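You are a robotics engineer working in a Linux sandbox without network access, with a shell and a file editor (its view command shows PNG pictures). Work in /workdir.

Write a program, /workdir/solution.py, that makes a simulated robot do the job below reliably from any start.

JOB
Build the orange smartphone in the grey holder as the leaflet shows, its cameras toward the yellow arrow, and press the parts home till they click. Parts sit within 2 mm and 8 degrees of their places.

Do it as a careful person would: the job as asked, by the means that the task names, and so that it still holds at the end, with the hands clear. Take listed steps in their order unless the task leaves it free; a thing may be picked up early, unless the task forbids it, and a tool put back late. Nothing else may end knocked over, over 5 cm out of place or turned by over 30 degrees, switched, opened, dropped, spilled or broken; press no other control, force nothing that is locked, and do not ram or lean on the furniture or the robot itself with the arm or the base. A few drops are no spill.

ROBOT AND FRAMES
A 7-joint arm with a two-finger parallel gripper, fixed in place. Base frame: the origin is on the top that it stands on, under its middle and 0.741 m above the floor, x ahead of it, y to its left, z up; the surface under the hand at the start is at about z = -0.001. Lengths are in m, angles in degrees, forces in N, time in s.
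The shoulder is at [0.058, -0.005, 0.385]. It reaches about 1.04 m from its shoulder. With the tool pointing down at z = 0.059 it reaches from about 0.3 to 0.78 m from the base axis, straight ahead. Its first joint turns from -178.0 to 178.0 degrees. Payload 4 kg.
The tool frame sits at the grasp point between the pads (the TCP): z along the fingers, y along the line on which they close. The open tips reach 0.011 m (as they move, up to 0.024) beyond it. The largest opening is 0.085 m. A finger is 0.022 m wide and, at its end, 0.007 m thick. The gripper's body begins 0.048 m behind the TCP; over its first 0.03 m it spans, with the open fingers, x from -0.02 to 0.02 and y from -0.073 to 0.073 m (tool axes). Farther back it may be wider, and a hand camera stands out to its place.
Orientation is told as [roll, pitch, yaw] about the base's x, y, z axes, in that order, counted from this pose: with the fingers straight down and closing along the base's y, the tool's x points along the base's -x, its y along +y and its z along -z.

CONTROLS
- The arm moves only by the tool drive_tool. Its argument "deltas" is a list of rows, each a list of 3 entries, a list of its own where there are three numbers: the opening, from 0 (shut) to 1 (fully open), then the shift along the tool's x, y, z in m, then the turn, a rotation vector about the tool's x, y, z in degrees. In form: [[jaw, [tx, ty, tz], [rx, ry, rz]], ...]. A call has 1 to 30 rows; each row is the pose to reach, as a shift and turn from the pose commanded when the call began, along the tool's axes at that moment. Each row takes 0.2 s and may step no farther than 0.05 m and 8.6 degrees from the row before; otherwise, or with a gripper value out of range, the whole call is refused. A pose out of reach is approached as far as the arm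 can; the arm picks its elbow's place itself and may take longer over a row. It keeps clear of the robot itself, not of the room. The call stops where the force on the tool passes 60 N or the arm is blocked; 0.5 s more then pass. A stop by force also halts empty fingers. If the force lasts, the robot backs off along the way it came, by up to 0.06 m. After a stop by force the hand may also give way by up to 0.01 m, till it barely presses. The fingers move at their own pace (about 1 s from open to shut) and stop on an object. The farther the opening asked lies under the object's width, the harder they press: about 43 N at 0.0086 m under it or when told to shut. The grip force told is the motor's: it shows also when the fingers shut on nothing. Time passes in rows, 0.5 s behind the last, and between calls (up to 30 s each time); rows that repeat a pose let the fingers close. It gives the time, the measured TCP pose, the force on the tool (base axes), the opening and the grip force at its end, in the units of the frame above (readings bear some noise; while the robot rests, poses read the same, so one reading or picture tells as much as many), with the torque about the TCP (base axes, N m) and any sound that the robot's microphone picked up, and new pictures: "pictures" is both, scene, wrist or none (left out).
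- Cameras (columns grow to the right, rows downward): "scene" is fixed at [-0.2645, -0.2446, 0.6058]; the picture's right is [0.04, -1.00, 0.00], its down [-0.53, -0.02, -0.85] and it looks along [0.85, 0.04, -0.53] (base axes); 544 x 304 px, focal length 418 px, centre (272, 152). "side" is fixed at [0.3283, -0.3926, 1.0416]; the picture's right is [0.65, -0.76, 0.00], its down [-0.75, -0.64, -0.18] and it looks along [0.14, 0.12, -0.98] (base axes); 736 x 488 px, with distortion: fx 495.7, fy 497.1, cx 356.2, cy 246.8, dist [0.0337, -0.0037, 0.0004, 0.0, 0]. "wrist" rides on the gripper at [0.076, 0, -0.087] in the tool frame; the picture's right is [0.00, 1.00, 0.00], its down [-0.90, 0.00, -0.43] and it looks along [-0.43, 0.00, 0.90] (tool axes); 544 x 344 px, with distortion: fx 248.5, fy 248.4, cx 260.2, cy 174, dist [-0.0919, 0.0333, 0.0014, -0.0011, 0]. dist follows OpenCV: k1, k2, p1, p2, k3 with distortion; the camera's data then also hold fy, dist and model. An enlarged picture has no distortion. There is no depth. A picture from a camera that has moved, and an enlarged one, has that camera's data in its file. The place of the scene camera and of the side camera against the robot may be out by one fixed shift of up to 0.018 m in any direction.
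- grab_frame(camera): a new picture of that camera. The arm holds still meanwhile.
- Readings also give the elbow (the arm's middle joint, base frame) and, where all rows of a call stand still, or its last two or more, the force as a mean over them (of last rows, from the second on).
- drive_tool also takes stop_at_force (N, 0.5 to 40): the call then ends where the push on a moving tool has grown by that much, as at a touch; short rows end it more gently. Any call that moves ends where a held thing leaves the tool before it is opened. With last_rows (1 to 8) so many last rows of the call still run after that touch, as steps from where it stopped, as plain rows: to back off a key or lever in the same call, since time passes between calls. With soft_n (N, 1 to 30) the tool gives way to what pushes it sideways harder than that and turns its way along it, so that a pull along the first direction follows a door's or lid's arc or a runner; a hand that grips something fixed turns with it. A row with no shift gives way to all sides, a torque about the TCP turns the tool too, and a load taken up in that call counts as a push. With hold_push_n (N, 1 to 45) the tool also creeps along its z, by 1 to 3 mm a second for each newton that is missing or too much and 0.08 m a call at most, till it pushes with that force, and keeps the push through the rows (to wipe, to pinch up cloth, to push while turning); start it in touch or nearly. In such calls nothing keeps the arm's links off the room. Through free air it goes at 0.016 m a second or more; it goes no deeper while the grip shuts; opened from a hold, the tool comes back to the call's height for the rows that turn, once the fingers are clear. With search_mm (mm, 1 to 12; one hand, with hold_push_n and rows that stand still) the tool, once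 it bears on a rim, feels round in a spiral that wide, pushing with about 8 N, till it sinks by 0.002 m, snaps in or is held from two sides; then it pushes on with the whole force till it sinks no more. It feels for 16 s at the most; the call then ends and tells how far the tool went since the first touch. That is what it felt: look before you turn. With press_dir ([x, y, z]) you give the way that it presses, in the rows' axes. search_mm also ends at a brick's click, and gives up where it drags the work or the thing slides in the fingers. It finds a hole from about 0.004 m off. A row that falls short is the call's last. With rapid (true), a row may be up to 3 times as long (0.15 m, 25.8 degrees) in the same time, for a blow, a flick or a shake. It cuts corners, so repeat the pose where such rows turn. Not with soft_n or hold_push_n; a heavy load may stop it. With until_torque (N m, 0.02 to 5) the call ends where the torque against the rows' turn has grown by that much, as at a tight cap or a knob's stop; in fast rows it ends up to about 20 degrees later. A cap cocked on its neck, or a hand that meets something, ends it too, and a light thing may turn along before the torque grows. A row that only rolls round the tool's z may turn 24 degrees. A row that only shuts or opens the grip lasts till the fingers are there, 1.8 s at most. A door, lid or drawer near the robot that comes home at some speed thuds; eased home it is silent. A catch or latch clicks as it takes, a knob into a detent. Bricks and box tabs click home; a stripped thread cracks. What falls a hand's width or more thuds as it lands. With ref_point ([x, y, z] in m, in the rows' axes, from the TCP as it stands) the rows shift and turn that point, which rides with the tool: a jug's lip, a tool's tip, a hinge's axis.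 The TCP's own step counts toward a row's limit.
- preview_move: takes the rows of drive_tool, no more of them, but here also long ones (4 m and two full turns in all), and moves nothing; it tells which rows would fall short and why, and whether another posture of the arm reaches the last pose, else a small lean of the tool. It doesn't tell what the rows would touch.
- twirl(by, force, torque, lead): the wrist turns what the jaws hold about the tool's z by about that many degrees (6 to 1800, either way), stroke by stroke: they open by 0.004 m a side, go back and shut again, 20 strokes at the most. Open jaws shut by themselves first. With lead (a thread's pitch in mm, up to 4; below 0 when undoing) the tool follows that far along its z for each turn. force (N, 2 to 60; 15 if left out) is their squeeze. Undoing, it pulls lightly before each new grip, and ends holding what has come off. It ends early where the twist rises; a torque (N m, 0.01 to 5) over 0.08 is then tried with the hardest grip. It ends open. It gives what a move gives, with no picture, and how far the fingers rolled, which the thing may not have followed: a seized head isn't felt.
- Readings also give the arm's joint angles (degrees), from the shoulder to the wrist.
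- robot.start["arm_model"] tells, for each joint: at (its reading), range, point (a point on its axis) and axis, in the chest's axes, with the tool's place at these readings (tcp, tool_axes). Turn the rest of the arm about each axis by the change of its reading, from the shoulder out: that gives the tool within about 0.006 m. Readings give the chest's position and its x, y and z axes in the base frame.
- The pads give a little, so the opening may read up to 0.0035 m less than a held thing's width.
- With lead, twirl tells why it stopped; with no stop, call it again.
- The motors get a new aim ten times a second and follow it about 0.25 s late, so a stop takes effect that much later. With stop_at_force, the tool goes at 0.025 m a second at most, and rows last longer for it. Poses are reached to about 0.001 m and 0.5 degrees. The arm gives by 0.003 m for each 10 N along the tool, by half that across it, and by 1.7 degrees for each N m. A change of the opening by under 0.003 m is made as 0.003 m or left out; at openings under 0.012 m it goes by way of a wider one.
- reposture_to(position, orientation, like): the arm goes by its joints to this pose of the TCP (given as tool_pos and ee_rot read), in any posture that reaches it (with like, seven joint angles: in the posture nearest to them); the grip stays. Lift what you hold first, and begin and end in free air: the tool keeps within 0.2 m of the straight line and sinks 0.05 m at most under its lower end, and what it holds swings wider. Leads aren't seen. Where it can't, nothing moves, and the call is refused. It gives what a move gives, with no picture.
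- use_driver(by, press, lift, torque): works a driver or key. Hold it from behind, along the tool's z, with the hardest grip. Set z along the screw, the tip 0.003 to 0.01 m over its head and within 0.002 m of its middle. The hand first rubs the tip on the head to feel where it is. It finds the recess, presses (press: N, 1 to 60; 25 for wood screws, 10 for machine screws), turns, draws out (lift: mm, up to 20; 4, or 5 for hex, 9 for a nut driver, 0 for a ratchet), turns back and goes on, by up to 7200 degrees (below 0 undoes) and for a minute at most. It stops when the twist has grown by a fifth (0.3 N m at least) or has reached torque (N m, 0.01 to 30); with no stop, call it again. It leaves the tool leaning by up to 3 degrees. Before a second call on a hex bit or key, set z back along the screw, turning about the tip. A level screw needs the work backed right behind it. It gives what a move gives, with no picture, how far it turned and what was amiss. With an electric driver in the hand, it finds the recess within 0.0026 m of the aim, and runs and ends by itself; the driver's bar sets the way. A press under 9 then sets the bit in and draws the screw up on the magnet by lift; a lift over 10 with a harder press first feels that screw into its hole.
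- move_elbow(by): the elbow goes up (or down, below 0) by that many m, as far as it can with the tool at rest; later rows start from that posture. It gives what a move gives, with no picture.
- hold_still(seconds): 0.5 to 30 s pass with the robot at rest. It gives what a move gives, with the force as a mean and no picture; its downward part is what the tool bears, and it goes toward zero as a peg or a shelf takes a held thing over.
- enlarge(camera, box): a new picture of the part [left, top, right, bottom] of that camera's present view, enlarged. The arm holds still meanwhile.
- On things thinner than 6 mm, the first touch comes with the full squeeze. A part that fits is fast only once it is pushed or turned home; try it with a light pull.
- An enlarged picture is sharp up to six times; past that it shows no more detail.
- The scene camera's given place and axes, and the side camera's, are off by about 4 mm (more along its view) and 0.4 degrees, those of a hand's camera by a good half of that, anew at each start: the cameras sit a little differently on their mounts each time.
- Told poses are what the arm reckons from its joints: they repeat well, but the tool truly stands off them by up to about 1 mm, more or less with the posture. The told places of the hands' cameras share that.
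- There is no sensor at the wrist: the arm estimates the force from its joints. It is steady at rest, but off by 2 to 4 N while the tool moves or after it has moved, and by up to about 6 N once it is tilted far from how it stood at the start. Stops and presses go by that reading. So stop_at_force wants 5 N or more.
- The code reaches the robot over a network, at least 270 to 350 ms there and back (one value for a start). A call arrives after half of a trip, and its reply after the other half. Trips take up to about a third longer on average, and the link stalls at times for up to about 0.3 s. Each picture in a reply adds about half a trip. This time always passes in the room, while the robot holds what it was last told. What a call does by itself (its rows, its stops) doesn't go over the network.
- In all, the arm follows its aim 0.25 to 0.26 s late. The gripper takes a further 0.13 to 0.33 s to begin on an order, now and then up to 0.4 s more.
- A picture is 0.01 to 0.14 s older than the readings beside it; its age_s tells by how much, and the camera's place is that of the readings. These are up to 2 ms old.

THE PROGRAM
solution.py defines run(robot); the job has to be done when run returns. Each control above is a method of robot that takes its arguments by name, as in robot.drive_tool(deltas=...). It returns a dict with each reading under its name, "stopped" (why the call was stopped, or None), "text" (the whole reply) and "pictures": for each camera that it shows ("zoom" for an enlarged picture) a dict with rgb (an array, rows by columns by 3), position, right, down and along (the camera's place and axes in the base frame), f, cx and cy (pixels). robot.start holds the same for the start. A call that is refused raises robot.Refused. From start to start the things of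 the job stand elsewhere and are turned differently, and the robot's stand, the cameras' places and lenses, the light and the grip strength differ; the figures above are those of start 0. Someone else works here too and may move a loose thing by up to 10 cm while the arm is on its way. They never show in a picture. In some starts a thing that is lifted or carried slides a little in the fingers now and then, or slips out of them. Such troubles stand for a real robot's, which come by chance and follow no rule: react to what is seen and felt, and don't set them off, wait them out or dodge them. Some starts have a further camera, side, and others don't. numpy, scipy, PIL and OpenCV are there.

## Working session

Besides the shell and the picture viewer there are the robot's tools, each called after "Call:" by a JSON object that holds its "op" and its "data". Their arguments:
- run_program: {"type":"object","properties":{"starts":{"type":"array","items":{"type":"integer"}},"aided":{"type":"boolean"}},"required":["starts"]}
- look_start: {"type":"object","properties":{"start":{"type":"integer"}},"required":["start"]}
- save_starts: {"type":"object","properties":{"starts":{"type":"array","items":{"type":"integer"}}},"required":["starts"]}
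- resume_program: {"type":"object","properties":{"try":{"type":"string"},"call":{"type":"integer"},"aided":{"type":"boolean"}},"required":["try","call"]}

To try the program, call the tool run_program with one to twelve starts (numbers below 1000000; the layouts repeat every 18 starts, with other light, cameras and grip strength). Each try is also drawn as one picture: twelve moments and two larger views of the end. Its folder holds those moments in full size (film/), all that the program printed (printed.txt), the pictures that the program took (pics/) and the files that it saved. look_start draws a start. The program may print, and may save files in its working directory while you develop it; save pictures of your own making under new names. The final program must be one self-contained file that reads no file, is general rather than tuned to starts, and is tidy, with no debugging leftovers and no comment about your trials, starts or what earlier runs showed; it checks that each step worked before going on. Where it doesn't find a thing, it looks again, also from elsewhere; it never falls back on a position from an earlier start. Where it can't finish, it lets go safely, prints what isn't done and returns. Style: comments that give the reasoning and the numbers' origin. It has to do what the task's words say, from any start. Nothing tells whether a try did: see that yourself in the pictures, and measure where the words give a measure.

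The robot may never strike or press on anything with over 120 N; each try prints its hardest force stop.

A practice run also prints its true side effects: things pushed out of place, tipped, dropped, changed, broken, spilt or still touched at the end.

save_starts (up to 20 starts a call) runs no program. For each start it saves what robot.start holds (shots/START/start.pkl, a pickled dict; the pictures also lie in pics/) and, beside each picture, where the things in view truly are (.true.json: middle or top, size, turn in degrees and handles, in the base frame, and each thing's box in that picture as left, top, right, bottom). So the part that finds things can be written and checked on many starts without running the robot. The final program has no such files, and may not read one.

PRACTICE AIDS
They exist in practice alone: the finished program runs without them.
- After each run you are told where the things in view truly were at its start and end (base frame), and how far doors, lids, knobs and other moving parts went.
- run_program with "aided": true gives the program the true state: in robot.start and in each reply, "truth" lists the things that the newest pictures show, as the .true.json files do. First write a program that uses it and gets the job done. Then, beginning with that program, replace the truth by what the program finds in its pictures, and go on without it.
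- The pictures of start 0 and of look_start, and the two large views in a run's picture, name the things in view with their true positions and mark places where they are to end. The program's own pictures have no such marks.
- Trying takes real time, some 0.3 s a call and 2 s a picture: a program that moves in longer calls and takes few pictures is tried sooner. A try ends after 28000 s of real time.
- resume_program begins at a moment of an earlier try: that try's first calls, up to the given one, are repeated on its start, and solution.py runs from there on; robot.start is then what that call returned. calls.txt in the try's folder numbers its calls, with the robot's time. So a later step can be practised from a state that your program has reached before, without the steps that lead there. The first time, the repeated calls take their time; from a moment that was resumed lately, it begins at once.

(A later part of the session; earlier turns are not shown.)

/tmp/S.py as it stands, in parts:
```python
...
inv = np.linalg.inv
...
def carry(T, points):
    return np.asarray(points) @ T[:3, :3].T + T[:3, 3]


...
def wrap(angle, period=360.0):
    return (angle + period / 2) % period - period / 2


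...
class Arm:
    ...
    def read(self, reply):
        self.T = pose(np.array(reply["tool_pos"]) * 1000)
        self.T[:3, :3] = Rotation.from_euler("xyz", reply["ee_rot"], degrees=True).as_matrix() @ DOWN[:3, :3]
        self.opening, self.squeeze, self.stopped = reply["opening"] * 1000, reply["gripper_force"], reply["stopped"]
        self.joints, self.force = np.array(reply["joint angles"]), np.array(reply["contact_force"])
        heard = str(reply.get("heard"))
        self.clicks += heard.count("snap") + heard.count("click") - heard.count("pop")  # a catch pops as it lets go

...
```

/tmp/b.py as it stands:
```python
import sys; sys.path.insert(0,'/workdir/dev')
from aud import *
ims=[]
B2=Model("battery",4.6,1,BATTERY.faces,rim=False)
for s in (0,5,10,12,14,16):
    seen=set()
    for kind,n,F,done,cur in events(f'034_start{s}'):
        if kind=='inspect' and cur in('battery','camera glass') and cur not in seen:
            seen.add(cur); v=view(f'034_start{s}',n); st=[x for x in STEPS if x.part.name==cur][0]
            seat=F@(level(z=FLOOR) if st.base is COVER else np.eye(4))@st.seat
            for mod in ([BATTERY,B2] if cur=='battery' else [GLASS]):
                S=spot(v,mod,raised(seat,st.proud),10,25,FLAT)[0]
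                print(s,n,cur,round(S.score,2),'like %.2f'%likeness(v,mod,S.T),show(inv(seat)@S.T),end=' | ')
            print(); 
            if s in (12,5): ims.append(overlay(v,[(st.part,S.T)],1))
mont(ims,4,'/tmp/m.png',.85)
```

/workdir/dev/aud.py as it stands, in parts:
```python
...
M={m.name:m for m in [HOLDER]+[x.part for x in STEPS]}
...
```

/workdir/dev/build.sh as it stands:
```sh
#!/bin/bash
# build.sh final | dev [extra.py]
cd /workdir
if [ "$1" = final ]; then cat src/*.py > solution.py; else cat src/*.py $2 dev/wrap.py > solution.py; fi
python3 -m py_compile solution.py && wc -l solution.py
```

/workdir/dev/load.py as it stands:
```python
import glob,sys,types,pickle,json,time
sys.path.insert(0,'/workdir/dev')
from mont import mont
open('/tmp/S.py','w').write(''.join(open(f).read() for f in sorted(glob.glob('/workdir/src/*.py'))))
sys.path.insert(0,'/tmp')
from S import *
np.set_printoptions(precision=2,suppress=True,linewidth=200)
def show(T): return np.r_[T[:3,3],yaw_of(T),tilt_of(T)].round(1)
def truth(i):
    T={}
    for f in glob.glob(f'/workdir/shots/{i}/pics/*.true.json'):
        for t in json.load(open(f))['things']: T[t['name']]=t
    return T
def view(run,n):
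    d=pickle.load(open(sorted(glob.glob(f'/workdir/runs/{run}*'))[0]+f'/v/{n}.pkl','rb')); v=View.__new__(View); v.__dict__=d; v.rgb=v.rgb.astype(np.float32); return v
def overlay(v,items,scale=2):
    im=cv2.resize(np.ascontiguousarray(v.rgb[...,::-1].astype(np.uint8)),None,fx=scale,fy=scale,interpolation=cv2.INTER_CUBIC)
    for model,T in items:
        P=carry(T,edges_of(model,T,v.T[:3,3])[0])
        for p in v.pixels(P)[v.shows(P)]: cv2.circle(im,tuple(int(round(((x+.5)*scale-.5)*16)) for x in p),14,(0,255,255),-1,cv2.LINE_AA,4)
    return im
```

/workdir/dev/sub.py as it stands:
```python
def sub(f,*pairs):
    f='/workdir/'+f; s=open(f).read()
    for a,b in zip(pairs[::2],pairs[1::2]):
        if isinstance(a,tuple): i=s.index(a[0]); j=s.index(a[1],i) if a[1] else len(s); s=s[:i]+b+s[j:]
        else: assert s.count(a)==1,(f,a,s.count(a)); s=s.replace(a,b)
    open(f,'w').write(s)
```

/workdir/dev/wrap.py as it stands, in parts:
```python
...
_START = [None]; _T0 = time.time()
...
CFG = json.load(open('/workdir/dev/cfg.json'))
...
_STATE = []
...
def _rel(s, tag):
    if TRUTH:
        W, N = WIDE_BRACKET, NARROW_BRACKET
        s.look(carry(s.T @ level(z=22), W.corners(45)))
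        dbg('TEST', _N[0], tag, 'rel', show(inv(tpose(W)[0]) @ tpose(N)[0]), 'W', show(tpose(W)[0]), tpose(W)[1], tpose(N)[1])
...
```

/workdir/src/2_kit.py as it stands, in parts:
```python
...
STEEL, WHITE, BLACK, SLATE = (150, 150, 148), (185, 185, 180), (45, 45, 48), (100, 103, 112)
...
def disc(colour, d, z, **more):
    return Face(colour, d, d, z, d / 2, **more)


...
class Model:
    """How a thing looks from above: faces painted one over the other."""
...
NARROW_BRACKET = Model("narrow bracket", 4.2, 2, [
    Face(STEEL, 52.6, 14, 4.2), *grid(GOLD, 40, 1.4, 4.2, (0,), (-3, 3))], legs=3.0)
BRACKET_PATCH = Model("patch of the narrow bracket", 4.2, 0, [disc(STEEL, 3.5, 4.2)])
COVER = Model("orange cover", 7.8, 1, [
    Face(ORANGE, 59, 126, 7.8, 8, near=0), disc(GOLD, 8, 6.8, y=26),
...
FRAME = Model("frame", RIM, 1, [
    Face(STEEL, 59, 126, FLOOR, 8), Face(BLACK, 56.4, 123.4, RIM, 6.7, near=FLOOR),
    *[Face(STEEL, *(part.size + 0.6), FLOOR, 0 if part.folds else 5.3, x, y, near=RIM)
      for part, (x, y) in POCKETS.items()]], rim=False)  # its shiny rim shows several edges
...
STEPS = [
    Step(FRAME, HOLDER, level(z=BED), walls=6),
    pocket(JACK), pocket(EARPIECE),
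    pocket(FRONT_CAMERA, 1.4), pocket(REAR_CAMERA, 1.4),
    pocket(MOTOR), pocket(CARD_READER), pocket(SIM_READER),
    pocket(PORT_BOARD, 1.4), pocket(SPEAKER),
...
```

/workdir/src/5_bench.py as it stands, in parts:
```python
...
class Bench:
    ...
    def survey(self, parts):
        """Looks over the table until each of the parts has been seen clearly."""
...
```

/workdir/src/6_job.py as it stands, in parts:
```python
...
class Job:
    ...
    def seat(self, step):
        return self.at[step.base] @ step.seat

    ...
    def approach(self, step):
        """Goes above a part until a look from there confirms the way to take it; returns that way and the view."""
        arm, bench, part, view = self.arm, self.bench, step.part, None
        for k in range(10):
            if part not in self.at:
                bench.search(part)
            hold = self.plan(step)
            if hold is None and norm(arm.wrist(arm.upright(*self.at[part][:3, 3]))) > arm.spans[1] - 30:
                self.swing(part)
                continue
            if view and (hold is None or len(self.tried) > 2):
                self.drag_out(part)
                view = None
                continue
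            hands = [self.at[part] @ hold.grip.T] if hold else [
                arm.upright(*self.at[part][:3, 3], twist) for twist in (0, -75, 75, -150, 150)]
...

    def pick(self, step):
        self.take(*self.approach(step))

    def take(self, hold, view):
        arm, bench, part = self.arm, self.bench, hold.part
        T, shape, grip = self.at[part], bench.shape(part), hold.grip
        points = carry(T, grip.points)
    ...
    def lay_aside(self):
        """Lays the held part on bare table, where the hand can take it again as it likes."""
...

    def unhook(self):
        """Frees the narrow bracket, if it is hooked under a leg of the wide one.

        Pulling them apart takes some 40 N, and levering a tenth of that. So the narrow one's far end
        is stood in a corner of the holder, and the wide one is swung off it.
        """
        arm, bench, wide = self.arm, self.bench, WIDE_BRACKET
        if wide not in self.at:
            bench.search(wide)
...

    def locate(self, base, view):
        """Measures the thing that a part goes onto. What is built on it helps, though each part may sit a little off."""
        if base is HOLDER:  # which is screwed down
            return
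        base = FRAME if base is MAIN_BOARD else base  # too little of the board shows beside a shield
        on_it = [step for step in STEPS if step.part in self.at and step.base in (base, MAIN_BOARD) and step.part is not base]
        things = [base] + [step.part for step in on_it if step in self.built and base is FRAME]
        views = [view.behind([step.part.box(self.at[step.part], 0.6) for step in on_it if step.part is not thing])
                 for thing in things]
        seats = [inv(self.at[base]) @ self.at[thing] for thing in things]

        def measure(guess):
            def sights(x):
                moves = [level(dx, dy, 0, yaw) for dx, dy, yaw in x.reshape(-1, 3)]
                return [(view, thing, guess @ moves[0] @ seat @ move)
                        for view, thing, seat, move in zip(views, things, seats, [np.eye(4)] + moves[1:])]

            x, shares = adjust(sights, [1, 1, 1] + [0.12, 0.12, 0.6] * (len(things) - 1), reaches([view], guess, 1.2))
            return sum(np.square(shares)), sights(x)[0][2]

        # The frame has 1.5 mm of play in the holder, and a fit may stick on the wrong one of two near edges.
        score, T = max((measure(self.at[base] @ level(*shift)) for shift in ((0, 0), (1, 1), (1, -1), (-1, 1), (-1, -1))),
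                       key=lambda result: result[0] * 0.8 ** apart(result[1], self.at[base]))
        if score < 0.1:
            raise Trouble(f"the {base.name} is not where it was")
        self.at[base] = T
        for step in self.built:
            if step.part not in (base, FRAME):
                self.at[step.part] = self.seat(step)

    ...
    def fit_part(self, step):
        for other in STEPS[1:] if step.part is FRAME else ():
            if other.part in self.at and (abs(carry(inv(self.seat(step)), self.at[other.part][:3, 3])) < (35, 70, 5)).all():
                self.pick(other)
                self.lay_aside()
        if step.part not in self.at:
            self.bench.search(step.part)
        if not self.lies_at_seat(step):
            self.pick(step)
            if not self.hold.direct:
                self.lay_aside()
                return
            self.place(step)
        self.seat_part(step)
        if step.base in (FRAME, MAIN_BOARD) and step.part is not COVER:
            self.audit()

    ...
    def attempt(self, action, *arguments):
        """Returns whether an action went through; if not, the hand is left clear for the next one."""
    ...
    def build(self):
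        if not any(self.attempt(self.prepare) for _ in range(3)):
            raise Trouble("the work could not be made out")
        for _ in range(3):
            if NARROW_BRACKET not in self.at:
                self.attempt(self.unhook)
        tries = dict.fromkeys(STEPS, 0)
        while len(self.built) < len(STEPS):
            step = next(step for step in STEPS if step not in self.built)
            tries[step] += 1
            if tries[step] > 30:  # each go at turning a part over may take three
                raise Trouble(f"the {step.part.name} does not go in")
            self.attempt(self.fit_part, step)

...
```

```bash
cd /workdir; rm -rf runs/07[5-9]* runs/080*; python3 - <<'E'
exec(open('dev/sub.py').read())
s=open('src/6_job.py').read()
a=s.index("    def unhook(self):"); b=s.index("    def locate(self, base, view):")
open('src/6_job.py','w').write(s[:a]+s[b:])
sub('src/6_job.py', '''        for _ in range(3):
            if NARROW_BRACKET not in self.at:
                self.attempt(self.unhook)
''','', '''        for other in STEPS[1:] if step.part is FRAME else ():
            if other.part in self.at and (abs(carry(inv(self.seat(step)), self.at[other.part][:3, 3])) < (35, 70, 5)).all():
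                self.pick(other)
                self.lay_aside()
''','', '''    def pick(self, step):
        self.take(*self.approach(step))

    def take(self, hold, view):
        arm, bench, part = self.arm, self.bench, hold.part
''','''    def pick(self, step):
        arm, bench, part = self.arm, self.bench, step.part
        hold, view = self.approach(step)
''')
sub('src/2_kit.py','''BRACKET_PATCH = Model("patch of the narrow bracket", 4.2, 0, [disc(STEEL, 3.5, 4.2)])
''','')
E
cat dev/wrap.py; grep -n -E "RES|!" runs/065_start73/log.txt | sed -n '/large shield/,$p' | head -40 | cut -c1-200
```

```text
# ---- DEV WRAPPER
import pickle, sys, time, traceback, os
np.set_printoptions(precision=2, suppress=True, linewidth=200)
_log = open('log.txt', 'w', buffering=1); _N = [0]; TRUTH = {}
def show(T): return str(np.r_[T[:3, 3], yaw_of(T), tilt_of(T)].round(2).tolist())
def dbg(*a): print('   #', *a, file=_log)
class _Robot:
    def __init__(s, r):
        s._r = r; s.start = r.start; s.Refused = r.Refused
        for t in r.start.get('truth') or []: TRUTH[t['name']] = t
    def __getattr__(s, n):
        def call(**k):
            _N[0] += 1
            if _N[0] > CFG.get('calls', 9e9) or time.time() - _T0 > CFG.get('real', 9e9): raise SystemExit('limit')
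            who = '<'.join(f.name for f in traceback.extract_stack()[::-1][1:8] if f.name not in ('command', '_drive2', '_pick2', '_drive4'))
            try: r = getattr(s._r, n)(**k)
            except s.Refused as e: print(_N[0], n, who, 'REFUSED', e, file=_log); raise
            for t in r.get('truth') or []: TRUTH[t['name']] = t
            try: watch(r.get('truth') or [])
            except Exception as e: dbg('watch', repr(e))
            o = {a: b for a, b in k.items() if a not in ('deltas', 'camera', 'position', 'orientation', 'like')}
            if 'tool_pos' in r:
                extra = {a: b for a, b in r.items() if a not in s.start and a not in ('truth', 'pictures') and 'mean' not in a and 'joints allow' not in a and 'stopped' not in a}
                odd = [l for l in r['text'].split('\n') if l.split(':')[0] not in r and not l.startswith('stopped')]
                if odd: extra['TEXT'] = odd
                print(_N[0], who, len(k.get('deltas', [])), o or '', 't', r['time'], (np.array(r['tool_pos']) * 1000).round(1).tolist(), r['ee_rot'], 'F', r['contact_force'], 'o', round(r['opening'] * 1000, 1), r['gripper_force'],
                      np.round(r['joint angles']).astype(int).tolist() if 'travel' in who else '', (r['stopped'] or '')[11:50], extra or '', file=_log)
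            else: print(_N[0], who, o, file=_log)
            return r
        return call
os.makedirs('v', exist_ok=True)
_look = Arm.look
def _look2(s, *a, **k):
    v = _look(s, *a, **k); v.n = _N[0]; v.tool = s.T
    d = dict(v.__dict__); d['rgb'] = np.clip(v.rgb + .5, 0, 255).astype(np.uint8); pickle.dump(d, open(f'v/{v.n}.pkl', 'wb'))
    return v
Arm.look = _look2
def draw(v, model, T):
    if not hasattr(v, 'im'): v.im = np.ascontiguousarray(np.clip(v.rgb[..., ::-1], 0, 255).astype(np.uint8))
    P = carry(T, edges_of(model, T, v.T[:3, 3])[0])
    for p in v.pixels(P)[v.shows(P)]: cv2.circle(v.im, tuple(int(round(x * 16)) for x in p), 10, (0, 255, 255), -1, cv2.LINE_AA, 4)
    cv2.putText(v.im, str(getattr(v, 'n', 0)), (4, 18), 0, .6, (255, 0, 255), 2); cv2.imwrite(f'v/{getattr(v, "n", 0)}.jpg', v.im)
_fit = fit
def fit(model, views, T, *a, **k):
    R, share = _fit(model, views, T, *a, **k)
    who = traceback.extract_stack()[-2].name
    if who not in ('spot', '<genexpr>', 'shows_face'):
        dbg('fit', who, model.name, [getattr(v, 'n', 0) for v in views], show(R), 'd', (inv(T) @ R)[:3, 3], turn_of(inv(T) @ R), 'share %.2f' % share)
        for v in views: draw(v, model, R)
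    return R, share
_spot = spot
def spot(view, model, *a, **k):
    t = time.process_time(); S = _spot(view, model, *a, **k)
    if S and S[0].score > .25 and not any(f.name in ("survey", "find_holder", "search", "readings", "audit") for f in traceback.extract_stack()): dbg('spot', model.name, getattr(view, 'n', 0), [(round(float(s.score), 2), show(s.T)) for s in S[:2]], '%.1fs' % (time.process_time() - t)); draw(view, model, S[0].T)
    return S
def _wrap(cls, name, after):
    f = getattr(cls, name)
    def g(s, *a, **k):
        r = f(s, *a, **k); after(s, r, *a); return r
    setattr(cls, name, g)
_wrap(Job, 'plan', lambda s, h, step: dbg('RES plan', step.part.name, ([step.part] + step.part.overturned).index(s.bench.shape(step.part)), show(s.at[step.part]), h and ('w', h.grip.width, 'yaw', round(yaw_of(h.grip.T)), 'shift', round(float(h.grip.shift), 1), 'lean', h.grip.lean, 'foot 0', 'turn', 0 if h.direct else f'tip{h.release:.0f}', 'doubts', int(s.bench.doubts(s.at[step.part] @ h.grip.T)))))
_wrap(Job, 'inspect', lambda s, m, step: dbg('RES inspect', _N[0], step.part.name, show(inv(s.seat(step)) @ s.at[step.part])))
_loc = Job.locate
def _loc2(s, base, view):
    T = s.at[base]; _loc(s, base, view); d = inv(T) @ s.at[base]; draw(view, base, s.at[base])
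    dbg('fit locate', base.name, [view.n], show(s.at[base]), 'd', show(d))
    if norm(d[:2, 3]) > .7 and base is not HOLDER: dbg('RES shift %.1f' % norm(d[:2, 3]))
Job.locate = _loc2
_wrap(Job, 'nudge', lambda s, m, step: dbg('RES nudge', _N[0]))
_wrap(Job, 'feel', lambda s, z, T, d: dbg('RES feel', _N[0], 'z %.2f off %.2f' % (z, z - T[2, 3])))
_wrap(Job, 'check_hold', lambda s, r, v: dbg('RES hold', v.n, (s.hold.grip.T @ s.hold.T)[:3, 3], turn_of(s.hold.grip.T @ s.hold.T), 'o %.1f' % s.arm.opening))
_wrap(Job, 'check_hold', lambda s, r, v: abs((s.hold.T - s.hold.taken)[:3, 3]).max() > .3 and dbg('RES slide', v.n, (s.hold.T - s.hold.taken)[:3, 3].round(1)))
_wrap(Bench, 'search', lambda s, r, p: dbg('RES search', _N[0], show(s.at[p]), 'cpu %.0f' % time.process_time()))
_wrap(Bench, 'examine', lambda s, r, p: dbg('RES examine', r.n, ([p] + p.overturned).index(s.shape(p)), show(s.at[p])))
_wrap(Bench, 'readings', lambda s, r, p, v, *a: (dbg('readings', v.n, [(round(float(x.score), 2), ([p] + p.overturned).index(x.shape), show(x.T)) for x in r[:2]]), r and draw(v, r[0].shape, r[0].T)))
_wrap(Job, 'drag_out', lambda s, r, p: dbg('RES drag'))
_wrap(Job, 'swing', lambda s, r, p: dbg('RES swing'))
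_wrap(Bench, 'survey', lambda s, r, *a: dbg('RES survey', _N[0], 'missing', [x.name for x in a[0] if x not in s.at], 'cpu %.0f' % time.process_time()))
MODELS = {m.name: m for m in [HOLDER] + [x.part for x in STEPS]}
_fp = Job.fit_part; _ALL = list(STEPS)
def _fp2(s, step):
    os.makedirs('state', exist_ok=True)
    pickle.dump(dict(at={m.name: T for m, T in s.at.items()}, built=[_ALL.index(x) for x in s.built], clicked=[_ALL.index(x) for x in s.clicked], steps=[_ALL.index(x) for x in STEPS], table=s.bench.table, mount=s.arm.mount, jaw=s.arm.jaw, stands={m.name: b for m, b in s.bench.stands.items()}, last={m.name: b for m, b in s.bench.last.items()}, n=_N[0], mats=np.packbits(s.bench.mats > 0), fallen=[m.name for m in s.bench.fallen],
                     start=_START[0], over=[({k: x for k, x in v.__dict__.items() if k not in ('rgb', 'im')}, a) for v, a in s.bench.overviews]), open(f'state/{_N[0]}.pkl', 'wb'))
    dbg('RES ======', step.part.name, 'call', _N[0], 'real %.0f' % (time.time() - _T0))
    if os.path.exists('/workdir/STOP') or step.part.name == CFG.get('stop'): raise SystemExit('stop')
    _TRIES[step] = _TRIES.get(step, 0) + 1
    if _TRIES[step] > CFG.get('tries', 99):
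        if step.part is FRAME or not CFG.get('skip'): raise SystemExit('tries')
        print('SKIP'); STEPS[:] = [x for x in STEPS if x is not step and x.base is not step.part]; return
    return _fp(s, step)
_TRIES = {}
Job.fit_part = _fp2
_START = [None]; _T0 = time.time()
import json
CFG = json.load(open('/workdir/dev/cfg.json'))
_prep = Job.prepare
def _prep2(s):
    if not _STATE: return _prep(s)
    d = _STATE[0]; s.arm.read(_STATE[1]); s.arm.mount, s.arm.jaw, s.bench.table = d['mount'], d['jaw'], d['table']; s.bench.stands, s.bench.last = ({MODELS[k]: b for k, b in d[f].items()} for f in ('stands', 'last'))
    s.at.update({MODELS[k]: T for k, T in d['at'].items()}); s.built, s.clicked, STEPS[:] = ([_ALL[k] for k in d[f]] for f in ('built', 'clicked', 'steps'))
    s.bench.mats = np.unpackbits(d['mats'])[:s.bench.mats.size].reshape(s.bench.mats.shape) - .5; s.bench.fallen = {MODELS[k] for k in d['fallen']}
    for vd, a in d['over']:
        v = View.__new__(View); v.__dict__ = vd; s.bench.overviews.append((v, a))
Job.prepare = _prep2
_STATE = []
_run0 = run
def _run(robot):
    if 'wrist' not in robot.start.get('pictures', {}):
        if 'cases' in CFG: CFG.update(min(CFG['cases'], key=lambda c: abs(c['time'] - robot.start['time'])))
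        d = pickle.load(open(CFG['state'], 'rb')); _STATE[:] = d, robot.start; robot.start = d['start']; _N[0] = d['n']
    _START[0] = robot.start
    if CFG.get('only'): STEPS[:] = [x for x in STEPS if any(k in x.part.name for k in CFG['only'])]
    _run0(robot)
def run(robot):
    t = time.time()
    global print
    _print = print
    def print(*a, **k):
        if 'file' in k or str(a[0]).startswith('calls'): _print(*a, **k)
        if 'file' not in k: _print('>>>', *a, file=_log)
    try: _run(_Robot(robot))
    except BaseException: print(traceback.format_exc()[-100:]); dbg(traceback.format_exc())
    print('calls', _N[0], 'real %.0f cpu %.0f' % (time.time() - t, time.process_time()))
import builtins; print = builtins.print
# forced drops for testing the recovery: cfg "drop" = chance per first carry
_rng = np.random.default_rng(); _DROP = [None, set()]
_drive = Arm.drive; _pick = Job.pick
def _pick2(s, step):
    _DROP[0] = None
    if step not in _DROP[1] and _rng.random() < CFG.get('drop', 0):
        _DROP[1].add(step); _DROP[0] = int(_rng.choice([_rng.integers(2, 8), _rng.integers(8, 24), _rng.integers(8, 24), _rng.integers(24, 45)]))
    _pick(s, step)
def _drive2(s, poses, rest=3, **o):
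    if _DROP[0] is not None and s.holds() and s.opening > s.jaw + 5 and len(poses) > 1:
        if _DROP[0] < len(poses):
            k, _DROP[0] = _DROP[0], None; dbg('RES drop')
            steps = [inv(s.T) @ T for T in (poses + poses[-1:] * 3)[:k + 4]]
            s.command('drive_tool', True, deltas=[[(s.jaw if j <= k else min(s.opening + 8, OPEN)) / OPEN, (S[:3, 3] / 1000).tolist(), turn_of(S).tolist()] for j, S in enumerate(steps)])
            s.stopped = 'the held thing left the tool'; raise Trouble('forced')
        _DROP[0] -= len(poses)
    _drive(s, poses, rest, **o)
if CFG.get('drop'): Arm.drive = _drive2; Job.pick = _pick2
# truth watch (aided runs only)
_JOB = []; _ji = Job.__init__; _SEEN = {}
def _ji2(s, r): _ji(s, r); _JOB[:] = [s]
Job.__init__ = _ji2
def tname(part): return next((n for n in TRUTH if all(w in n.split() for w in part.name.split())), None)
def tpose(part):
    t = TRUTH[tname(part)]; return level(*np.multiply(t['centre'][:2], 1000), t['foot_top_z'][0] * 1000, t['yaw']), t.get('tilt', 0)
def tdev(step):
    F = tpose(FRAME)[0]; S = step.seat if step.base is FRAME else next(x for x in _ALL if x.part is step.base).seat @ step.seat
    T, tilt = tpose(step.part); d = inv(F @ S) @ T
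    return round(float(norm(d[:2, 3])), 1), round(float(d[2, 3]), 1), round(float(wrap(yaw_of(d), 360 / step.part.folds))) if step.part.folds else 0, tilt
def watch(things):
    if not _JOB or not tname(FRAME): return
    names = {t['name'] for t in things}
    for step in _JOB[0].built:
        if step.part is not FRAME and tname(step.part) in names:
            d = tdev(step); bad = d[0] > 2.2 or abs(d[1]) > 1.2 or abs(d[2]) > 4 or d[3] > 2
            if bad != _SEEN.get(step, False): dbg('RES true', _N[0], step.part.name[:9], 'BAD' if bad else 'ok', d)
            _SEEN[step] = bad
_wd = Job.withdraw
def _wd2(s):
    if TRUTH and FRAME in s.at and len(s.built) > 1 and not s.hold:
        s.look_down_on(FRAME, s.at[FRAME])
        for y in (-60, 0, 60): s.arm.look(carry(s.at[FRAME], [(0, y, 0)]))
        dbg('RES true end', 'VERDICT', [(x.part.name, tname(x.part) and tdev(x)) for x in s.built if _SEEN.get(x, x.part is not FRAME)])
    _wd(s)
Job.withdraw = _wd2
def _rel(s, tag):
    if TRUTH:
        W, N = WIDE_BRACKET, NARROW_BRACKET
        s.look(carry(s.T @ level(z=22), W.corners(45)))
        dbg('TEST', _N[0], tag, 'rel', show(inv(tpose(W)[0]) @ tpose(N)[0]), 'W', show(tpose(W)[0]), tpose(W)[1], tpose(N)[1])
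_drive3 = Arm.drive
def _drive4(s, poses, *a, **k):
    if k.get('stop_at_force') == 30: _rel(s, 'before')
    _drive3(s, poses, *a, **k)
    if k.get('stop_at_force') == 30: _rel(s, 'after')
Arm.drive = _drive4
_sv = Bench.survey
if CFG.get('hide'): Bench.survey = lambda s, parts: _sv(s, [p for p in parts if CFG['hide'] not in p.name])
754:   # RES ====== large shield call 472 real 907
755:   # RES plan large shield 0 [439.8, 4.43, 7.23, -43.71, 0.0] ('w', 24, 'yaw', -90, 'shift', 0.0, 'lean', 0, 'foot 0', 'turn', 0, 'doubts', 0)
760:   # RES examine 474 0 [437.95, 3.49, 8.88, -43.36, 0.0]
761:   # RES plan large shield 0 [437.95, 3.49, 8.88, -43.36, 0.0] ('w', 24, 'yaw', -90, 'shift', 0.0, 'lean', 0, 'foot 0', 'turn', 0, 'doubts', 0)
771:   # RES hold 481 [-0.18 -0.03 -0.07] [-0.21  0.03  0.34] o 24.1
777:   # RES hold 485 [-0.17 -0.07 -0.07] [-0.64  0.06  0.43] o 24.1
783:   # RES hold 488 [-0.18 -0.07 -0.07] [-0.55  0.05  0.4 ] o 24.1
791:   # RES inspect 492 large shield [-0.3, -0.02, 1.2, 0.11, 0.0]
795:   # RES feel 495 z 32.26 off 0.30
804:   # RES ====== small shield call 502 real 956
805:   # RES plan small shield 0 [403.15, 39.29, 6.69, -43.41, 0.0] ('w', 14, 'yaw', -90, 'shift', 0.0, 'lean', 0, 'foot 0', 'turn', 0, 'doubts', 0)
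810:   # RES examine 504 0 [402.01, 38.32, 9.12, -43.49, 0.0]
811:   # RES plan small shield 0 [402.01, 38.32, 9.12, -43.49, 0.0] ('w', 14, 'yaw', -90, 'shift', 0.0, 'lean', 0, 'foot 0', 'turn', 0, 'doubts', 0)
821:   # RES hold 511 [-0.18 -0.42  0.13] [-0.11  0.44  1.43] o 14.1
822:   # RES slide 511 [-0.3  0.1  0. ]
828:   # RES hold 515 [-0.18 -0.43  0.13] [-0.19  0.43  1.51] o 14.1
833:   # RES hold 517 [-0.16 -0.43  0.13] [-0.23  0.36  1.47] o 14.1
847:   # RES ====== small shield call 526 real 1015
853:   # RES search 530 [553.6, -220.09, 28.46, -56.88, 0.0] cpu 95
854:   # RES plan small shield 0 [553.6, -220.09, 28.46, -56.88, 0.0] ('w', 16, 'yaw', 0, 'shift', 5.5, 'lean', 0, 'foot 0', 'turn', 0, 'doubts', 0)
859:   # RES examine 532 1 [554.72, -220.24, 28.46, -55.76, 0.0]
860:   # RES plan small shield 1 [554.72, -220.24, 28.46, -55.76, 0.0] ('w', np.float64(16.0), 'yaw', 180, 'shift', 5.5, 'lean', 65, 'foot 0', 'turn', 'tip-57', 'doubts', 0)
869:   # RES examine 538 1 [554.52, -220.48, 28.46, -56.11, 0.0]
870:   # RES plan small shield 1 [554.52, -220.48, 28.46, -56.11, 0.0] ('w', np.float64(16.0), 'yaw', 180, 'shift', 5.5, 'lean', 65, 'foot 0', 'turn', 'tip-57', 'doubts', 0)
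884:   # RES ====== small shield call 550 real 1106
885:   # RES plan small shield 0 [367.59, -259.6, -0.03, -115.13, 0.0] ('w', 16, 'yaw', 180, 'shift', 0.0, 'lean', 0, 'foot 0', 'turn', 0, 'doubts', 0)
890:   # RES examine 552 0 [367.03, -262.86, -0.04, -114.3, 0.0]
891:   # RES plan small shield 0 [367.03, -262.86, -0.04, -114.3, 0.0] ('w', 16, 'yaw', 180, 'shift', 0.0, 'lean', 0, 'foot 0', 'turn', 0, 'doubts', 0)
900:   # RES hold 558 [-0.14  0.19 -1.25] [0.13 0.23 0.58] o 15.9
901:   # RES slide 558 [-0.1 -0.4  0. ]
906:   # RES ====== small shield call 561 real 1126
914:   # RES search 566 [491.27, -234.67, 25.46, -81.12, 0.0] cpu 125
915:   # RES plan small shield 0 [491.27, -234.67, 25.46, -81.12, 0.0] ('w', 14, 'yaw', 90, 'shift', 13.9, 'lean', 0, 'foot 0', 'turn', 0, 'doubts', 0)
920:   # RES examine 568 1 [490.46, -234.87, 25.46, -79.65, 0.0]
921:   # RES plan small shield 1 [490.46, -234.87, 25.46, -79.65, 0.0] ('w', np.float64(14.0), 'yaw', -90, 'shift', -2.8, 'lean', 65, 'foot 0', 'turn', 'tip-57', 'doubts', 0)
927:   # RES examine 571 1 [490.36, -234.19, 25.46, -81.59, 0.0]
928:   # RES plan small shield 1 [490.36, -234.19, 25.46, -81.59, 0.0] ('w', np.float64(14.0), 'yaw', -90, 'shift', -2.8, 'lean', 65, 'foot 0', 'turn', 'tip-57', 'doubts', 0)
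941:   # RES ====== small shield call 582 real 1228
942:   # RES plan small shield 0 [317.95, -347.12, -0.03, 21.65, 0.0] ('w', 16, 'yaw', 180, 'shift', 0.0, 'lean', 0, 'foot 0', 'turn', 0, 'doubts', 0)
955:   # RES ====== small shield call 591 real 1254
```

```bash
cd /workdir; cat dev/b.py; cat dev/s.py; df -h /workdir | tail -1; cat src/3_vision.py
```

```text
from load import *
import re
def state(run,n=None):
    fs=sorted(glob.glob(f'/workdir/runs/{run}/state/*.pkl'),key=lambda f:int(f.split('/')[-1][:-4]))
    d=pickle.load(open(f'/workdir/runs/{run}/state/{n}.pkl' if n else fs[0],'rb'))
    M={m.name:m for m in [HOLDER]+[x.part for x in STEPS]}
    s=Job(types.SimpleNamespace(start=d['start'])); s.arm.mount,s.bench.table=d['mount'],d['table']
    s.bench.stands,s.bench.last=({M[k]:b for k,b in d[f].items()} for f in('stands','last'))
    s.at.update({M[k]:T for k,T in d['at'].items()}); s.bench.mats=np.unpackbits(d['mats'])[:s.bench.mats.size].reshape(s.bench.mats.shape)-.5
    s.built=[STEPS[k] for k in d['built']]; s.bench.fallen={M[k] for k in d['fallen']}
    for vd,a in d['over']:
        v=View.__new__(View); v.__dict__=vd; s.bench.overviews.append((v,a))
    return s
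#!/usr/bin/env python3
# summary of runs: s.py 022 [-q]
import sys,glob,re
for r in sorted(glob.glob(f'/workdir/runs/{sys.argv[1]}'+('' if 'start' in sys.argv[1] else '*'))):
    out=[r.split('/')[-1]]; lastF=0
    for l in open(r+'/log.txt'):
        l=re.sub(r'np.float64\(([^)]*)\)',r'\1',l.strip())
        if m:=re.match(r'# RES ====== (.*) call (\d+)',l): out.append(f'{m[2]} {m[1][:9]}:')
        elif m:=re.match(r"# RES plan .*'yaw', (\S+), 'shift', (\S+), 'lean', (\S+), 'foot (\S+)', 'turn', (\S+), 'doubts', (\d+)",l):
            out[-1]=re.sub(r' \(y[^)]*\)$','',out[-1])+f' (y{m[1]}'+(f' s{float(m[2]):.0f}' if float(m[2]) else '')+(f' L{m[3]}' if m[3]!='0' else '')+(' aside' if m[5]=='None' else ' aside'+m[5] if 'tip' in m[5] else '')+(f' d{m[6]}' if m[6]!='0' else '')+')'
        elif m:=re.match(r'# RES inspect .*\[(.*)\]',l): v=eval(m[1]); out[-1]+=f' [{v[0]:.1f} {v[1]:.1f} {v[3]:.0f}]'.replace('0.','.')
        elif m:=re.match(r'# RES feel .* off (\S+)',l): out[-1]+=f' z{float(m[1]):.1f}'
        elif m:=re.match(r'# RES survey (\d+) missing (.*) cpu',l): out[-1]+=f' SURVEY@{m[1]}{m[2]}'
        elif m:=re.match(r'# RES shift (\S+)',l): out[-1]+=f' ~{m[1]}'
        elif m:=re.match(r'# RES slide (\d+) \[(.*)\]',l): v=float(m[2].split()[2]); out[-1]+=f' slide{v}'*(v>.5 and 'slide' not in out[-1])
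        elif l.startswith('# RES true'): out[-1]+=' !T'+l[10:]
        elif l.startswith('# RES nudge'): out[-1]+=' NUDGE'
        elif l.startswith('# RES drag'): out[-1]+=' DRAG'
        elif l.startswith('# RES swing'): out[-1]+=' SWING'
        elif l.startswith('# RES drop'): out[-1]+=' DROP'
        elif m:=re.match(r'# RES search (\d+)',l): out[-1]+=f' S@{m[1]}'
        elif m:=re.match(r'# RES examine (\d+) (\d) \[(.*)\]',l): v=eval(m[3]); out[-1]+=(f' {("back","side","side")[int(m[2])-1]}@{m[1]}' if m[2]!='0' else f' tilt{v[4]:.0f}@{m[1]}' if v[4]>.5 else '')
        elif l.startswith('>>>'): out[-1]+=' !'+l[4:70].replace('; trying again','').replace('the ','')
        elif m:=re.search(r"^\d+ drive<(\w+).*F \[\S+ \S+ (\S+)\].*'heard': '([^']*)'",l): out[-1]+=f' {m[3]}@{float(m[2]):.0f}'+('' if m[1]=='press' else '/'+m[1])
    if '-q' in sys.argv: out=[o for k,o in enumerate(out) if k==0 or '!' in o or 'NUDGE' in o or 'pop' in o or 'aside' in o or (k+1<len(out) and out[k+1].split(':')[0].split(' ',1)[1]==o.split(':')[0].split(' ',1)[1])]
    print('\n'.join(out))
/dev/vda        252G  3.3G   78G   4% /
# -------------------------------------------------------------------- vision


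def told_pose(picture):
    T = pose(np.array(picture["position"]) * 1000)
    T[:3, :3] = Rotation.from_matrix(np.transpose([picture[k] for k in ("right", "down", "along")])).as_matrix()
    return T


def white_balance(rgb):
    """Gains for red, green and blue that give the table, which is most of what is green, its own colour."""
    tint = hue(cv2.blur(rgb.astype(np.float32), (5, 5)))[0]
    green = (tint[..., 1] > tint[..., 0] + 0.08) & (tint[..., 1] > tint[..., 2] + 0.05)
    gains = TABLE / np.median(np.vstack([rgb[green], TABLE]), axis=0)
    return gains / gains.mean()


class View:
    """An undistorted picture, its camera's pose, and boxes (pose, low, high) that hide things in it."""

    def __init__(self, picture, T=None, boxes=(), gains=1.0):
        rgb, self.f = np.ascontiguousarray(picture["rgb"]), picture["f"]
        self.centre = np.array([picture["cx"], picture["cy"]]) - 0.5
        if picture.get("dist") is not None:
            K = np.array([[self.f, 0, self.centre[0]], [0, self.f, self.centre[1]], [0, 0, 1]])
            lens = K.copy()
            lens[1, 1] = picture.get("fy", self.f)
            rgb = cv2.undistort(rgb, lens, np.array(picture["dist"], float), None, K)
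        self.rgb = cv2.GaussianBlur((rgb * gains).astype(np.float32), (0, 0), 0.7)
        self.shape = np.array(rgb.shape[1::-1])
        self.T = told_pose(picture) if T is None else T
        self.boxes = list(boxes)

    def behind(self, boxes):
        """The same view with more things in the way."""
        view = copy.copy(self)
        view.boxes = self.boxes + boxes
        return view

    def pixels(self, points):
        q = (points - self.T[:3, 3]) @ self.T[:3, :3]
        return self.centre + self.f * q[..., :2] / np.maximum(q[..., 2:], 1)

    def sample(self, pixels):
        return cv2.remap(self.rgb, np.clip(pixels, -9, 9999).astype(np.float32), None, cv2.INTER_CUBIC,
                         borderMode=cv2.BORDER_REPLICATE)

    def slide(self, T, z):
        """Moves a pose along the line of sight to the height z."""
        ray = T[:3, 3] - self.T[:3, 3]
        return pose(ray * (z - T[2, 3]) / ray[2]) @ T

    def grain(self, point):
        """The size of a pixel at a point."""
        return max((point - self.T[:3, 3]) @ self.T[:3, 2], 1) / self.f

    def shows(self, points):
        pixels = self.pixels(points)
        seen = ((pixels > 3) & (pixels < self.shape - 4)).all(-1)
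        for T, low, high in self.boxes:
            eye = carry(inv(T), self.T[:3, 3])
            ray = carry(inv(T), points) - eye + 1e-9
            a, b = (low - eye) / ray, (high - eye) / ray
            enter, leave = np.minimum(a, b).max(-1), np.maximum(a, b).min(-1)
            seen &= (enter > leave) | (enter > 1) | (leave < 0)
        return seen


def edges_of(model, T, eye):
    """The model's edge points and normals, in its own axes, as they show from `eye`."""
    e = model.edges
    toward = ((carry(inv(T), eye)[:2] - e[:, :2]) * e[:, 2:4]).sum(1) > 0
    return np.c_[e[:, :2], np.where(toward, e[:, 4], e[:, 5])], np.c_[e[:, 2:4], np.zeros(len(e))]


class Match:
    """The picture's edges within `reach` pixels of where a model at T would have them."""

    def __init__(self, view, model, T, reach):
        points, normals = edges_of(model, T, view.T[:3, 3])
        seen = view.shows(carry(T, points)) & (model.widths > 3 * view.grain(T[:3, 3]))
        self.count, self.points, self.across = seen.sum(), points[seen], np.zeros((0, 2))
        self.found = self.weight = self.skew = np.zeros(0)
        known, side = model.steps[seen].any(1), np.argmax(np.c_[normals, -normals][seen], 1)
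        # Many things have a like outline, so the pattern inside has to agree as well; if there is none, every side.
        self.kinds = (known, ~known) if model.steps.any() else [side == k for k in set(side)]
        if not self.count:
            return
        normals, steps = normals[seen], model.steps[seen]
        at = view.pixels(carry(T, self.points))
        along = view.pixels(carry(T, self.points + 0.1 * np.cross(normals, (0, 0, 1)))) - at
        along /= norm(along, axis=1)[:, None]
        across = along[:, ::-1] * (1, -1)
        outward = view.pixels(carry(T, self.points + 0.1 * normals)) - at
        self.across = across * np.sign((outward * across).sum(1))[:, None]
        s = np.arange(-reach - 1.5, reach + 1.6, 0.5)
        line = at[:, None] + s[:, None] * self.across[:, None]
        left, middle, right = (view.sample(line + k * along[:, None]) for k in (-1.2, 0, 1.2))
        profile = (left + middle + right) / 3
        slope, s = profile[:, 4:] - profile[:, :-4], s[3:-3]
        power = np.where(known[:, None], (slope * steps[:, None]).sum(2), norm(slope, axis=2))
        before, here, after = power[:, :-2], power[:, 1:-1], power[:, 2:]
        peaks = np.where((here >= before) & (here >= after) & (here > 6), here, 0)  # grain stays under 6
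        best = np.arange(self.count), np.argmax(np.sqrt(peaks) * np.exp(-0.5 * (s / reach) ** 2), 1)
        a, b, c = before[best], here[best], after[best]
        offset = s[best[1]] + np.clip(0.25 * (a - c) / np.minimum(a - 2 * b + c, -1e-6), -0.25, 0.25)
        self.found = (at * self.across).sum(1) + offset
        # In a mesh or in print there is some edge everywhere, but it seldom runs the right way.
        self.skew = norm((right - left)[:, 3:-3][best], axis=1) / np.maximum(norm(slope[:, 1:-1][best], axis=1), 6)
        self.skew *= np.minimum(model.widths[seen] / view.grain(T[:3, 3]) / 10, 1)  # small shapes look rounded
        # Rims are bevelled and catch the light, so printed edges count for more.
        self.weight = (peaks[best] > 0) * np.where(known, 1.0, 0.25)

    def misses(self, view, T):
        return (view.pixels(carry(T, self.points)) * self.across).sum(1) - self.found


def reaches(views, T, off):
    """How many pixels to look for edges, round by round, if a pose is right to about `off` mm."""
    return np.geomspace(np.clip(off / min(view.grain(T[:3, 3]) for view in views), 3, 24), 2, 4)


def adjust(sights, spread, rounds):
    """Robust least squares on edges.

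    sights(x) lists (view, model, pose) for the unknowns x, which lie within about `spread`
    of zero. Returns x and, for each sight, the share of its visible edges that agree.
    """
    x, stiffness = np.zeros(len(spread)), 1 / np.square(spread)
    for reach in rounds:
        matches = [Match(*sight, reach) for sight in sights(x)]

        def misses(values):
            return np.concatenate([m.misses(view, T) for m, (view, _, T) in zip(matches, sights(values))])

        r, weight = misses(x), np.concatenate([m.weight for m in matches])
        J = np.stack([(misses(x + e) - r) * 1e3 for e in 1e-3 * np.eye(len(x))], 1)
        d = np.zeros(len(x))
        for k in range(6):
            w = weight / (1 + ((r + J @ d) / max(0.7, reach / (1 + k))) ** 2) ** 2 / 0.4 ** 2
            d = -np.linalg.solve((J.T * w) @ J + np.diag(stiffness), (J.T * w) @ r + stiffness * x)
        x += d
    shares = []
    for m, (view, _, T) in zip(matches, sights(x)):
        slack = 1 + np.where(m.weight < 1, 0.2, 0.03) / view.grain(T[:3, 3])
        agree = (m.weight > 0) & (m.skew < 0.6) & (abs(m.misses(view, T)) < slack)
        worst = sorted(agree[kind].mean() for kind in m.kinds if kind.sum() >= 4)[:2]
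        shares.append(np.sqrt(worst[0] * worst[-1]) if worst else 0.0)
    return x, shares


def fit(model, views, T, spread, off=0.8):
    """Refines a pose that is right to about `off` mm; returns it and the least share of agreeing edges."""
    def sights(x):
        moved = T @ pose(x[:3], x[3:6])
        # Each further picture's told place is good to 0.15 mm against the first one's.
        shifts = np.vstack([np.zeros(3), x[6:].reshape(-1, 3)])
        return [(view, model, pose(shift) @ moved) for view, shift in zip(views, shifts)]

    x, shares = adjust(sights, [*spread] + [0.15] * (3 * len(views) - 3), reaches(views, T, off))
    return T @ pose(x[:3], x[3:6]), min(shares)


def hue(rgb):
    """Colour without brightness, and brightness, both on a log scale."""
    logs = np.log(np.maximum(rgb, 0) + 15)
    return logs - logs.mean(-1, keepdims=True), logs.mean(-1)


def likeness(view, model, T):
    """How well the colours inside the outline agree with the model's, from 0 to 1."""
    points, index = model.patches
    points = carry(T, points)
    seen = view.shows(points)
    if seen.mean() < 0.25:
        return 0.0
    index = index[seen]
    tint, light = hue(view.sample(view.pixels(points[seen])[None])[0])
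    tint0, light0 = hue(model.blurred(round(1.2 * view.grain(T[:3, 3]), 1))[seen])
    fading = np.maximum(norm(tint, axis=1), 0.55) / np.maximum(norm(tint0, axis=1), 0.55)
    tint0 *= np.minimum(fading, 1)[:, None]  # glare washes a strong colour out, but not to grey
    weight = 1 / np.sqrt(np.bincount(index)[index])
    gain = np.clip(np.average(light - light0, weights=weight), -0.7, 0.6)  # from deep shade to glare
    miss = (norm(tint - tint0, axis=1) / (0.25 + 0.3 * norm(tint0, axis=1))) ** 4 + ((light - light0 - gain) / 0.55) ** 4
    return np.average(1 / (1 + miss), weights=weight)


@dataclass
class Sighting:
    score: float
    T: np.ndarray
    shape: Model

    def seen_in(self, view):
        """The score, less the share of the thing that is out of sight."""
        return self.score * view.shows(carry(self.T, self.shape.patches[0])).mean()


def lattice(T, n, cell, z=0.0):
    """A square grid of points that reaches n cells from a pose's origin."""
    ticks = np.arange(-n, n + 1) * cell
    return carry(T, np.dstack([*np.meshgrid(ticks, ticks), np.full((len(ticks),) * 2, z)]))


def laid_flat(view, points, cell):
    """The picture laid onto a grid of points, on a log scale."""
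    over = int(np.clip(round(cell / view.grain(points.mean((0, 1)))), 1, 3))
    flat = view.sample(cv2.resize(view.pixels(points), None, fx=over, fy=over))
    flat = cv2.resize(flat, points.shape[1::-1], interpolation=cv2.INTER_AREA)
    return cv2.GaussianBlur(np.log(np.maximum(flat, 0) + 25), (0, 0), 0.6)


def edge_directions(view, points, cell):
    """The doubled direction of the picture's edges at a grid of points."""
    flat = laid_flat(view, points, cell)
    gx, gy = (cv2.Sobel(flat, -1, *order, scale=1 / 8) for order in ((1, 0), (0, 1)))
    xx, yy, xy = (gx * gx).sum(2), (gy * gy).sum(2), (gx * gy).sum(2)
    return (np.dstack([xx - yy, 2 * xy]) * (view.shows(points) / (xx + yy + 0.06 ** 2))[..., None]).astype(np.float32)


def spot(view, model, guess, radius, swing=180.0, spread=(2, 2, 0.5, 0.1, 0.1, 5)):
    """Sightings of a model within `radius` and `swing` of a guess, in the guess's plane, best first.

    Edge directions propose places whatever lies behind; fitted edges and colours then score them.
    A wide search is made on a coarse grid first.
    """
    eye, top, coarse = view.T[:3, 3], np.median(model.edges[:, 5]), radius > 30
    size = np.sqrt(model.size.prod())
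    cell = max(size / 30 + 0.4 if coarse else size / 45, 0.25, 0.8 * view.grain(guess[:3, 3]))
    half = int(norm(model.size) / 2 / cell) + 3
    n = int(radius / cell) + half
    ticks = np.arange(-n, n + 1) * cell
    field = edge_directions(view, lattice(guess, n, cell, top), cell)
    swing = min(swing, 180 / model.folds) if model.folds else 0
    yaws = np.linspace(-swing, swing, 2 * int(np.radians(swing) * half / 1.7 + 1) + 1) if swing > 3 else [0]
    scores = []
    for yaw in yaws:
        turn = level(yaw=yaw)
        edge, normal = (carry(turn, v[model.widths > 2 * cell]) for v in edges_of(model, guess @ turn, eye))
        ray = carry(inv(guess), eye) - edge
        edge = edge + ray * (top - edge[:, 2:]) / ray[:, 2:]
        column, row = np.clip(np.round(edge[:, :2] / cell).astype(int) + half, 0, 2 * half).T
        pattern = np.zeros((2 * half + 1, 2 * half + 1, 2), np.float32)
        np.add.at(pattern, (row, column), np.c_[normal[:, 0] ** 2 - normal[:, 1] ** 2, 2 * normal[:, 0] * normal[:, 1]])
        scores.append(cv2.matchTemplate(field, pattern / len(edge), cv2.TM_CCORR))
    scores = np.array(scores)
    best, ranked = scores.max(0), []
    peaks = np.argwhere((best > 0.15) & (best == cv2.dilate(best, np.ones((5, 5)))))
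    for r, c in sorted(peaks, key=lambda peak: -best[tuple(peak)])[:25]:
        # Edges hardly tell a thing from itself turned end for end; its colours do.
        for reverse in (0, 180) if swing == 180 else (0,):
            T = guess @ level(ticks[c + half], ticks[r + half], 0, yaws[scores[:, r, c].argmax()] + reverse)
            ranked.append(Sighting(best[r, c] * likeness(view, model, T), T, model))
    sightings = []
    for candidate in sorted(ranked, key=lambda s: -s.score)[:3]:
        if candidate.score > 0.08 and coarse:
            sightings += spot(view, model, candidate.T, min(3 * cell, 30), 8, spread)[:1]
        elif candidate.score > 0.08 and not any(s.score > 0.9 for s in sightings):
            T, share = fit(model, [view], candidate.T, spread, 2 * cell)
            sightings.append(Sighting(share * likeness(view, model, T), T, model))
    return sorted(sightings, key=lambda s: -s.score)


def blobs(view, part, middle, half):
    """Poses of patches that stand out from what is round them and could be the part, seen from any side."""
    cell = max(part.size.min() / 15, 1)
    points = lattice(middle, int(half / cell), cell)
    flat = np.clip((laid_flat(view, points, cell) - 3.1) * 100, 0, 255).astype(np.uint8)
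    odd = (norm(flat - cv2.medianBlur(flat, 45).astype(float), axis=2) > 45) & view.shows(points)
    odd = cv2.morphologyEx(odd.astype(np.uint8), cv2.MORPH_OPEN, np.ones((3, 3)))  # drops thin shadows
    _, _, sizes, centres = cv2.connectedComponentsWithStats(odd)
    return [pose(points[round(row), round(column)] - middle[:3, 3]) @ middle
            for (column, row), area in zip(centres[1:], sizes[1:, cv2.CC_STAT_AREA] * cell ** 2)
            if 0.7 * part.size.min() * part.height < area < 3 * part.size.prod()]


def shows_face(view, part, T):
    """The cover and the sensor look alike from both sides, but for a hole and a fine ring."""
    if part is COVER:
        hole = T @ level(*POCKETS[REAR_CAMERA])
        return view.shows(carry(hole, COVER_PATCH.corners())).all() and likeness(view, COVER_PATCH, hole) < 0.5
    return part is not SENSOR or fit(SENSOR_FACE, [view], T, (1, 1, 2, 0.1, 0.1, 0.1))[1] > 0.4


def on_side(view, part, shape, T):
    """The pose of a part that stands on a side: it faces the camera if its pattern shows, and else away."""
    if carry(inv(T), view.T[:3, 3])[1] < 0:
        T = T @ level(yaw=180)
    upright = pose((0, -part.height / 2, shape.height / 2), (-90, 0, 0)) @ level(yaw=90 * (shape.height != part.size[1]))
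    facing = any(s.score > 0.4 for half in (0, 180) for s in spot(view, part, T @ upright @ level(yaw=half), 3, 0))
    return T @ level(yaw=180 * (not facing)) @ upright
```

```bash
cd /workdir; python3 - <<'E'
exec(open('dev/sub.py').read())
sub('src/6_job.py','''        arm, bench, part, view = self.arm, self.bench, step.part, None
        for k in range(10):
''','''        arm, bench, part, view = self.arm, self.bench, step.part, None
        others = [other.part for other in STEPS if other not in self.built and other is not step]
        if len(self.tried) == 2 and others:  # one of them may have been moved into the fingers' way
            bench.survey(others)
        for k in range(10):
''')
s=open('dev/wrap.py').read()
s=s[:s.index("def _rel(s, tag):")]
s=s.replace("""                     start=_START[0], over=[({k: x for k, x in v.__dict__.items() if k not in ('rgb', 'im')}, a) for v, a in s.bench.overviews]), open(f'state/{_N[0]}.pkl', 'wb'))
""","""                     dir=os.getcwd(), nover=len(s.bench.overviews), shapes={m.name: ([m] + m.overturned).index(x) for m, x in s.bench.shapes.items()}, mirages=[(m.name, T) for m, T in s.bench.mirages], T=s.arm.T, joints=s.arm.joints, tried=s.tried), open(f'state/{_N[0]}.pkl', 'wb'))
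    if not os.path.exists('state/start.pk'): pickle.dump(_START[0], open('state/start.pk', 'wb'))
    for j, (v, a) in enumerate(s.bench.overviews):
        if not os.path.exists(f'state/over{j}.pk'): pickle.dump(({k: x for k, x in v.__dict__.items() if k not in ('rgb', 'im')}, a), open(f'state/over{j}.pk', 'wb'))
""")
s=s.replace("""d = pickle.load(open(CFG['state'], 'rb')); _STATE[:]""","""d = pickle.load(open(CFG['state'], 'rb')); d['start'] = pickle.load(open(d['dir'] + '/state/start.pk', 'rb')); d['over'] = [pickle.load(open(d['dir'] + f'/state/over{j}.pk', 'rb')) for j in range(d['nover'])]; _STATE[:]""")
open('dev/wrap.py','w').write(s)
sub('dev/b.py',"    M={m.name","    d['start'] = pickle.load(open(d['dir'] + '/state/start.pk', 'rb')); d['over'] = [pickle.load(open(d['dir'] + f'/state/over{j}.pk', 'rb')) for j in range(d['nover'])]\n    M={m.name",
"    for vd,a in","    s.bench.shapes={M[k]:([M[k]]+M[k].overturned)[j] for k,j in d['shapes'].items()}; s.bench.mirages=[(M[k],T) for k,T in d['mirages']]; s.arm.T,s.arm.joints,s.tried=d['T'],d['joints'],d['tried']\n    for vd,a in")
E
echo '{"tries":14,"real":5400,"calls":2400,"skip":true,"drop":0.35}' > dev/cfg.json; dev/build.sh dev; rm -f STOP
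```

```text
1943 solution.py
```

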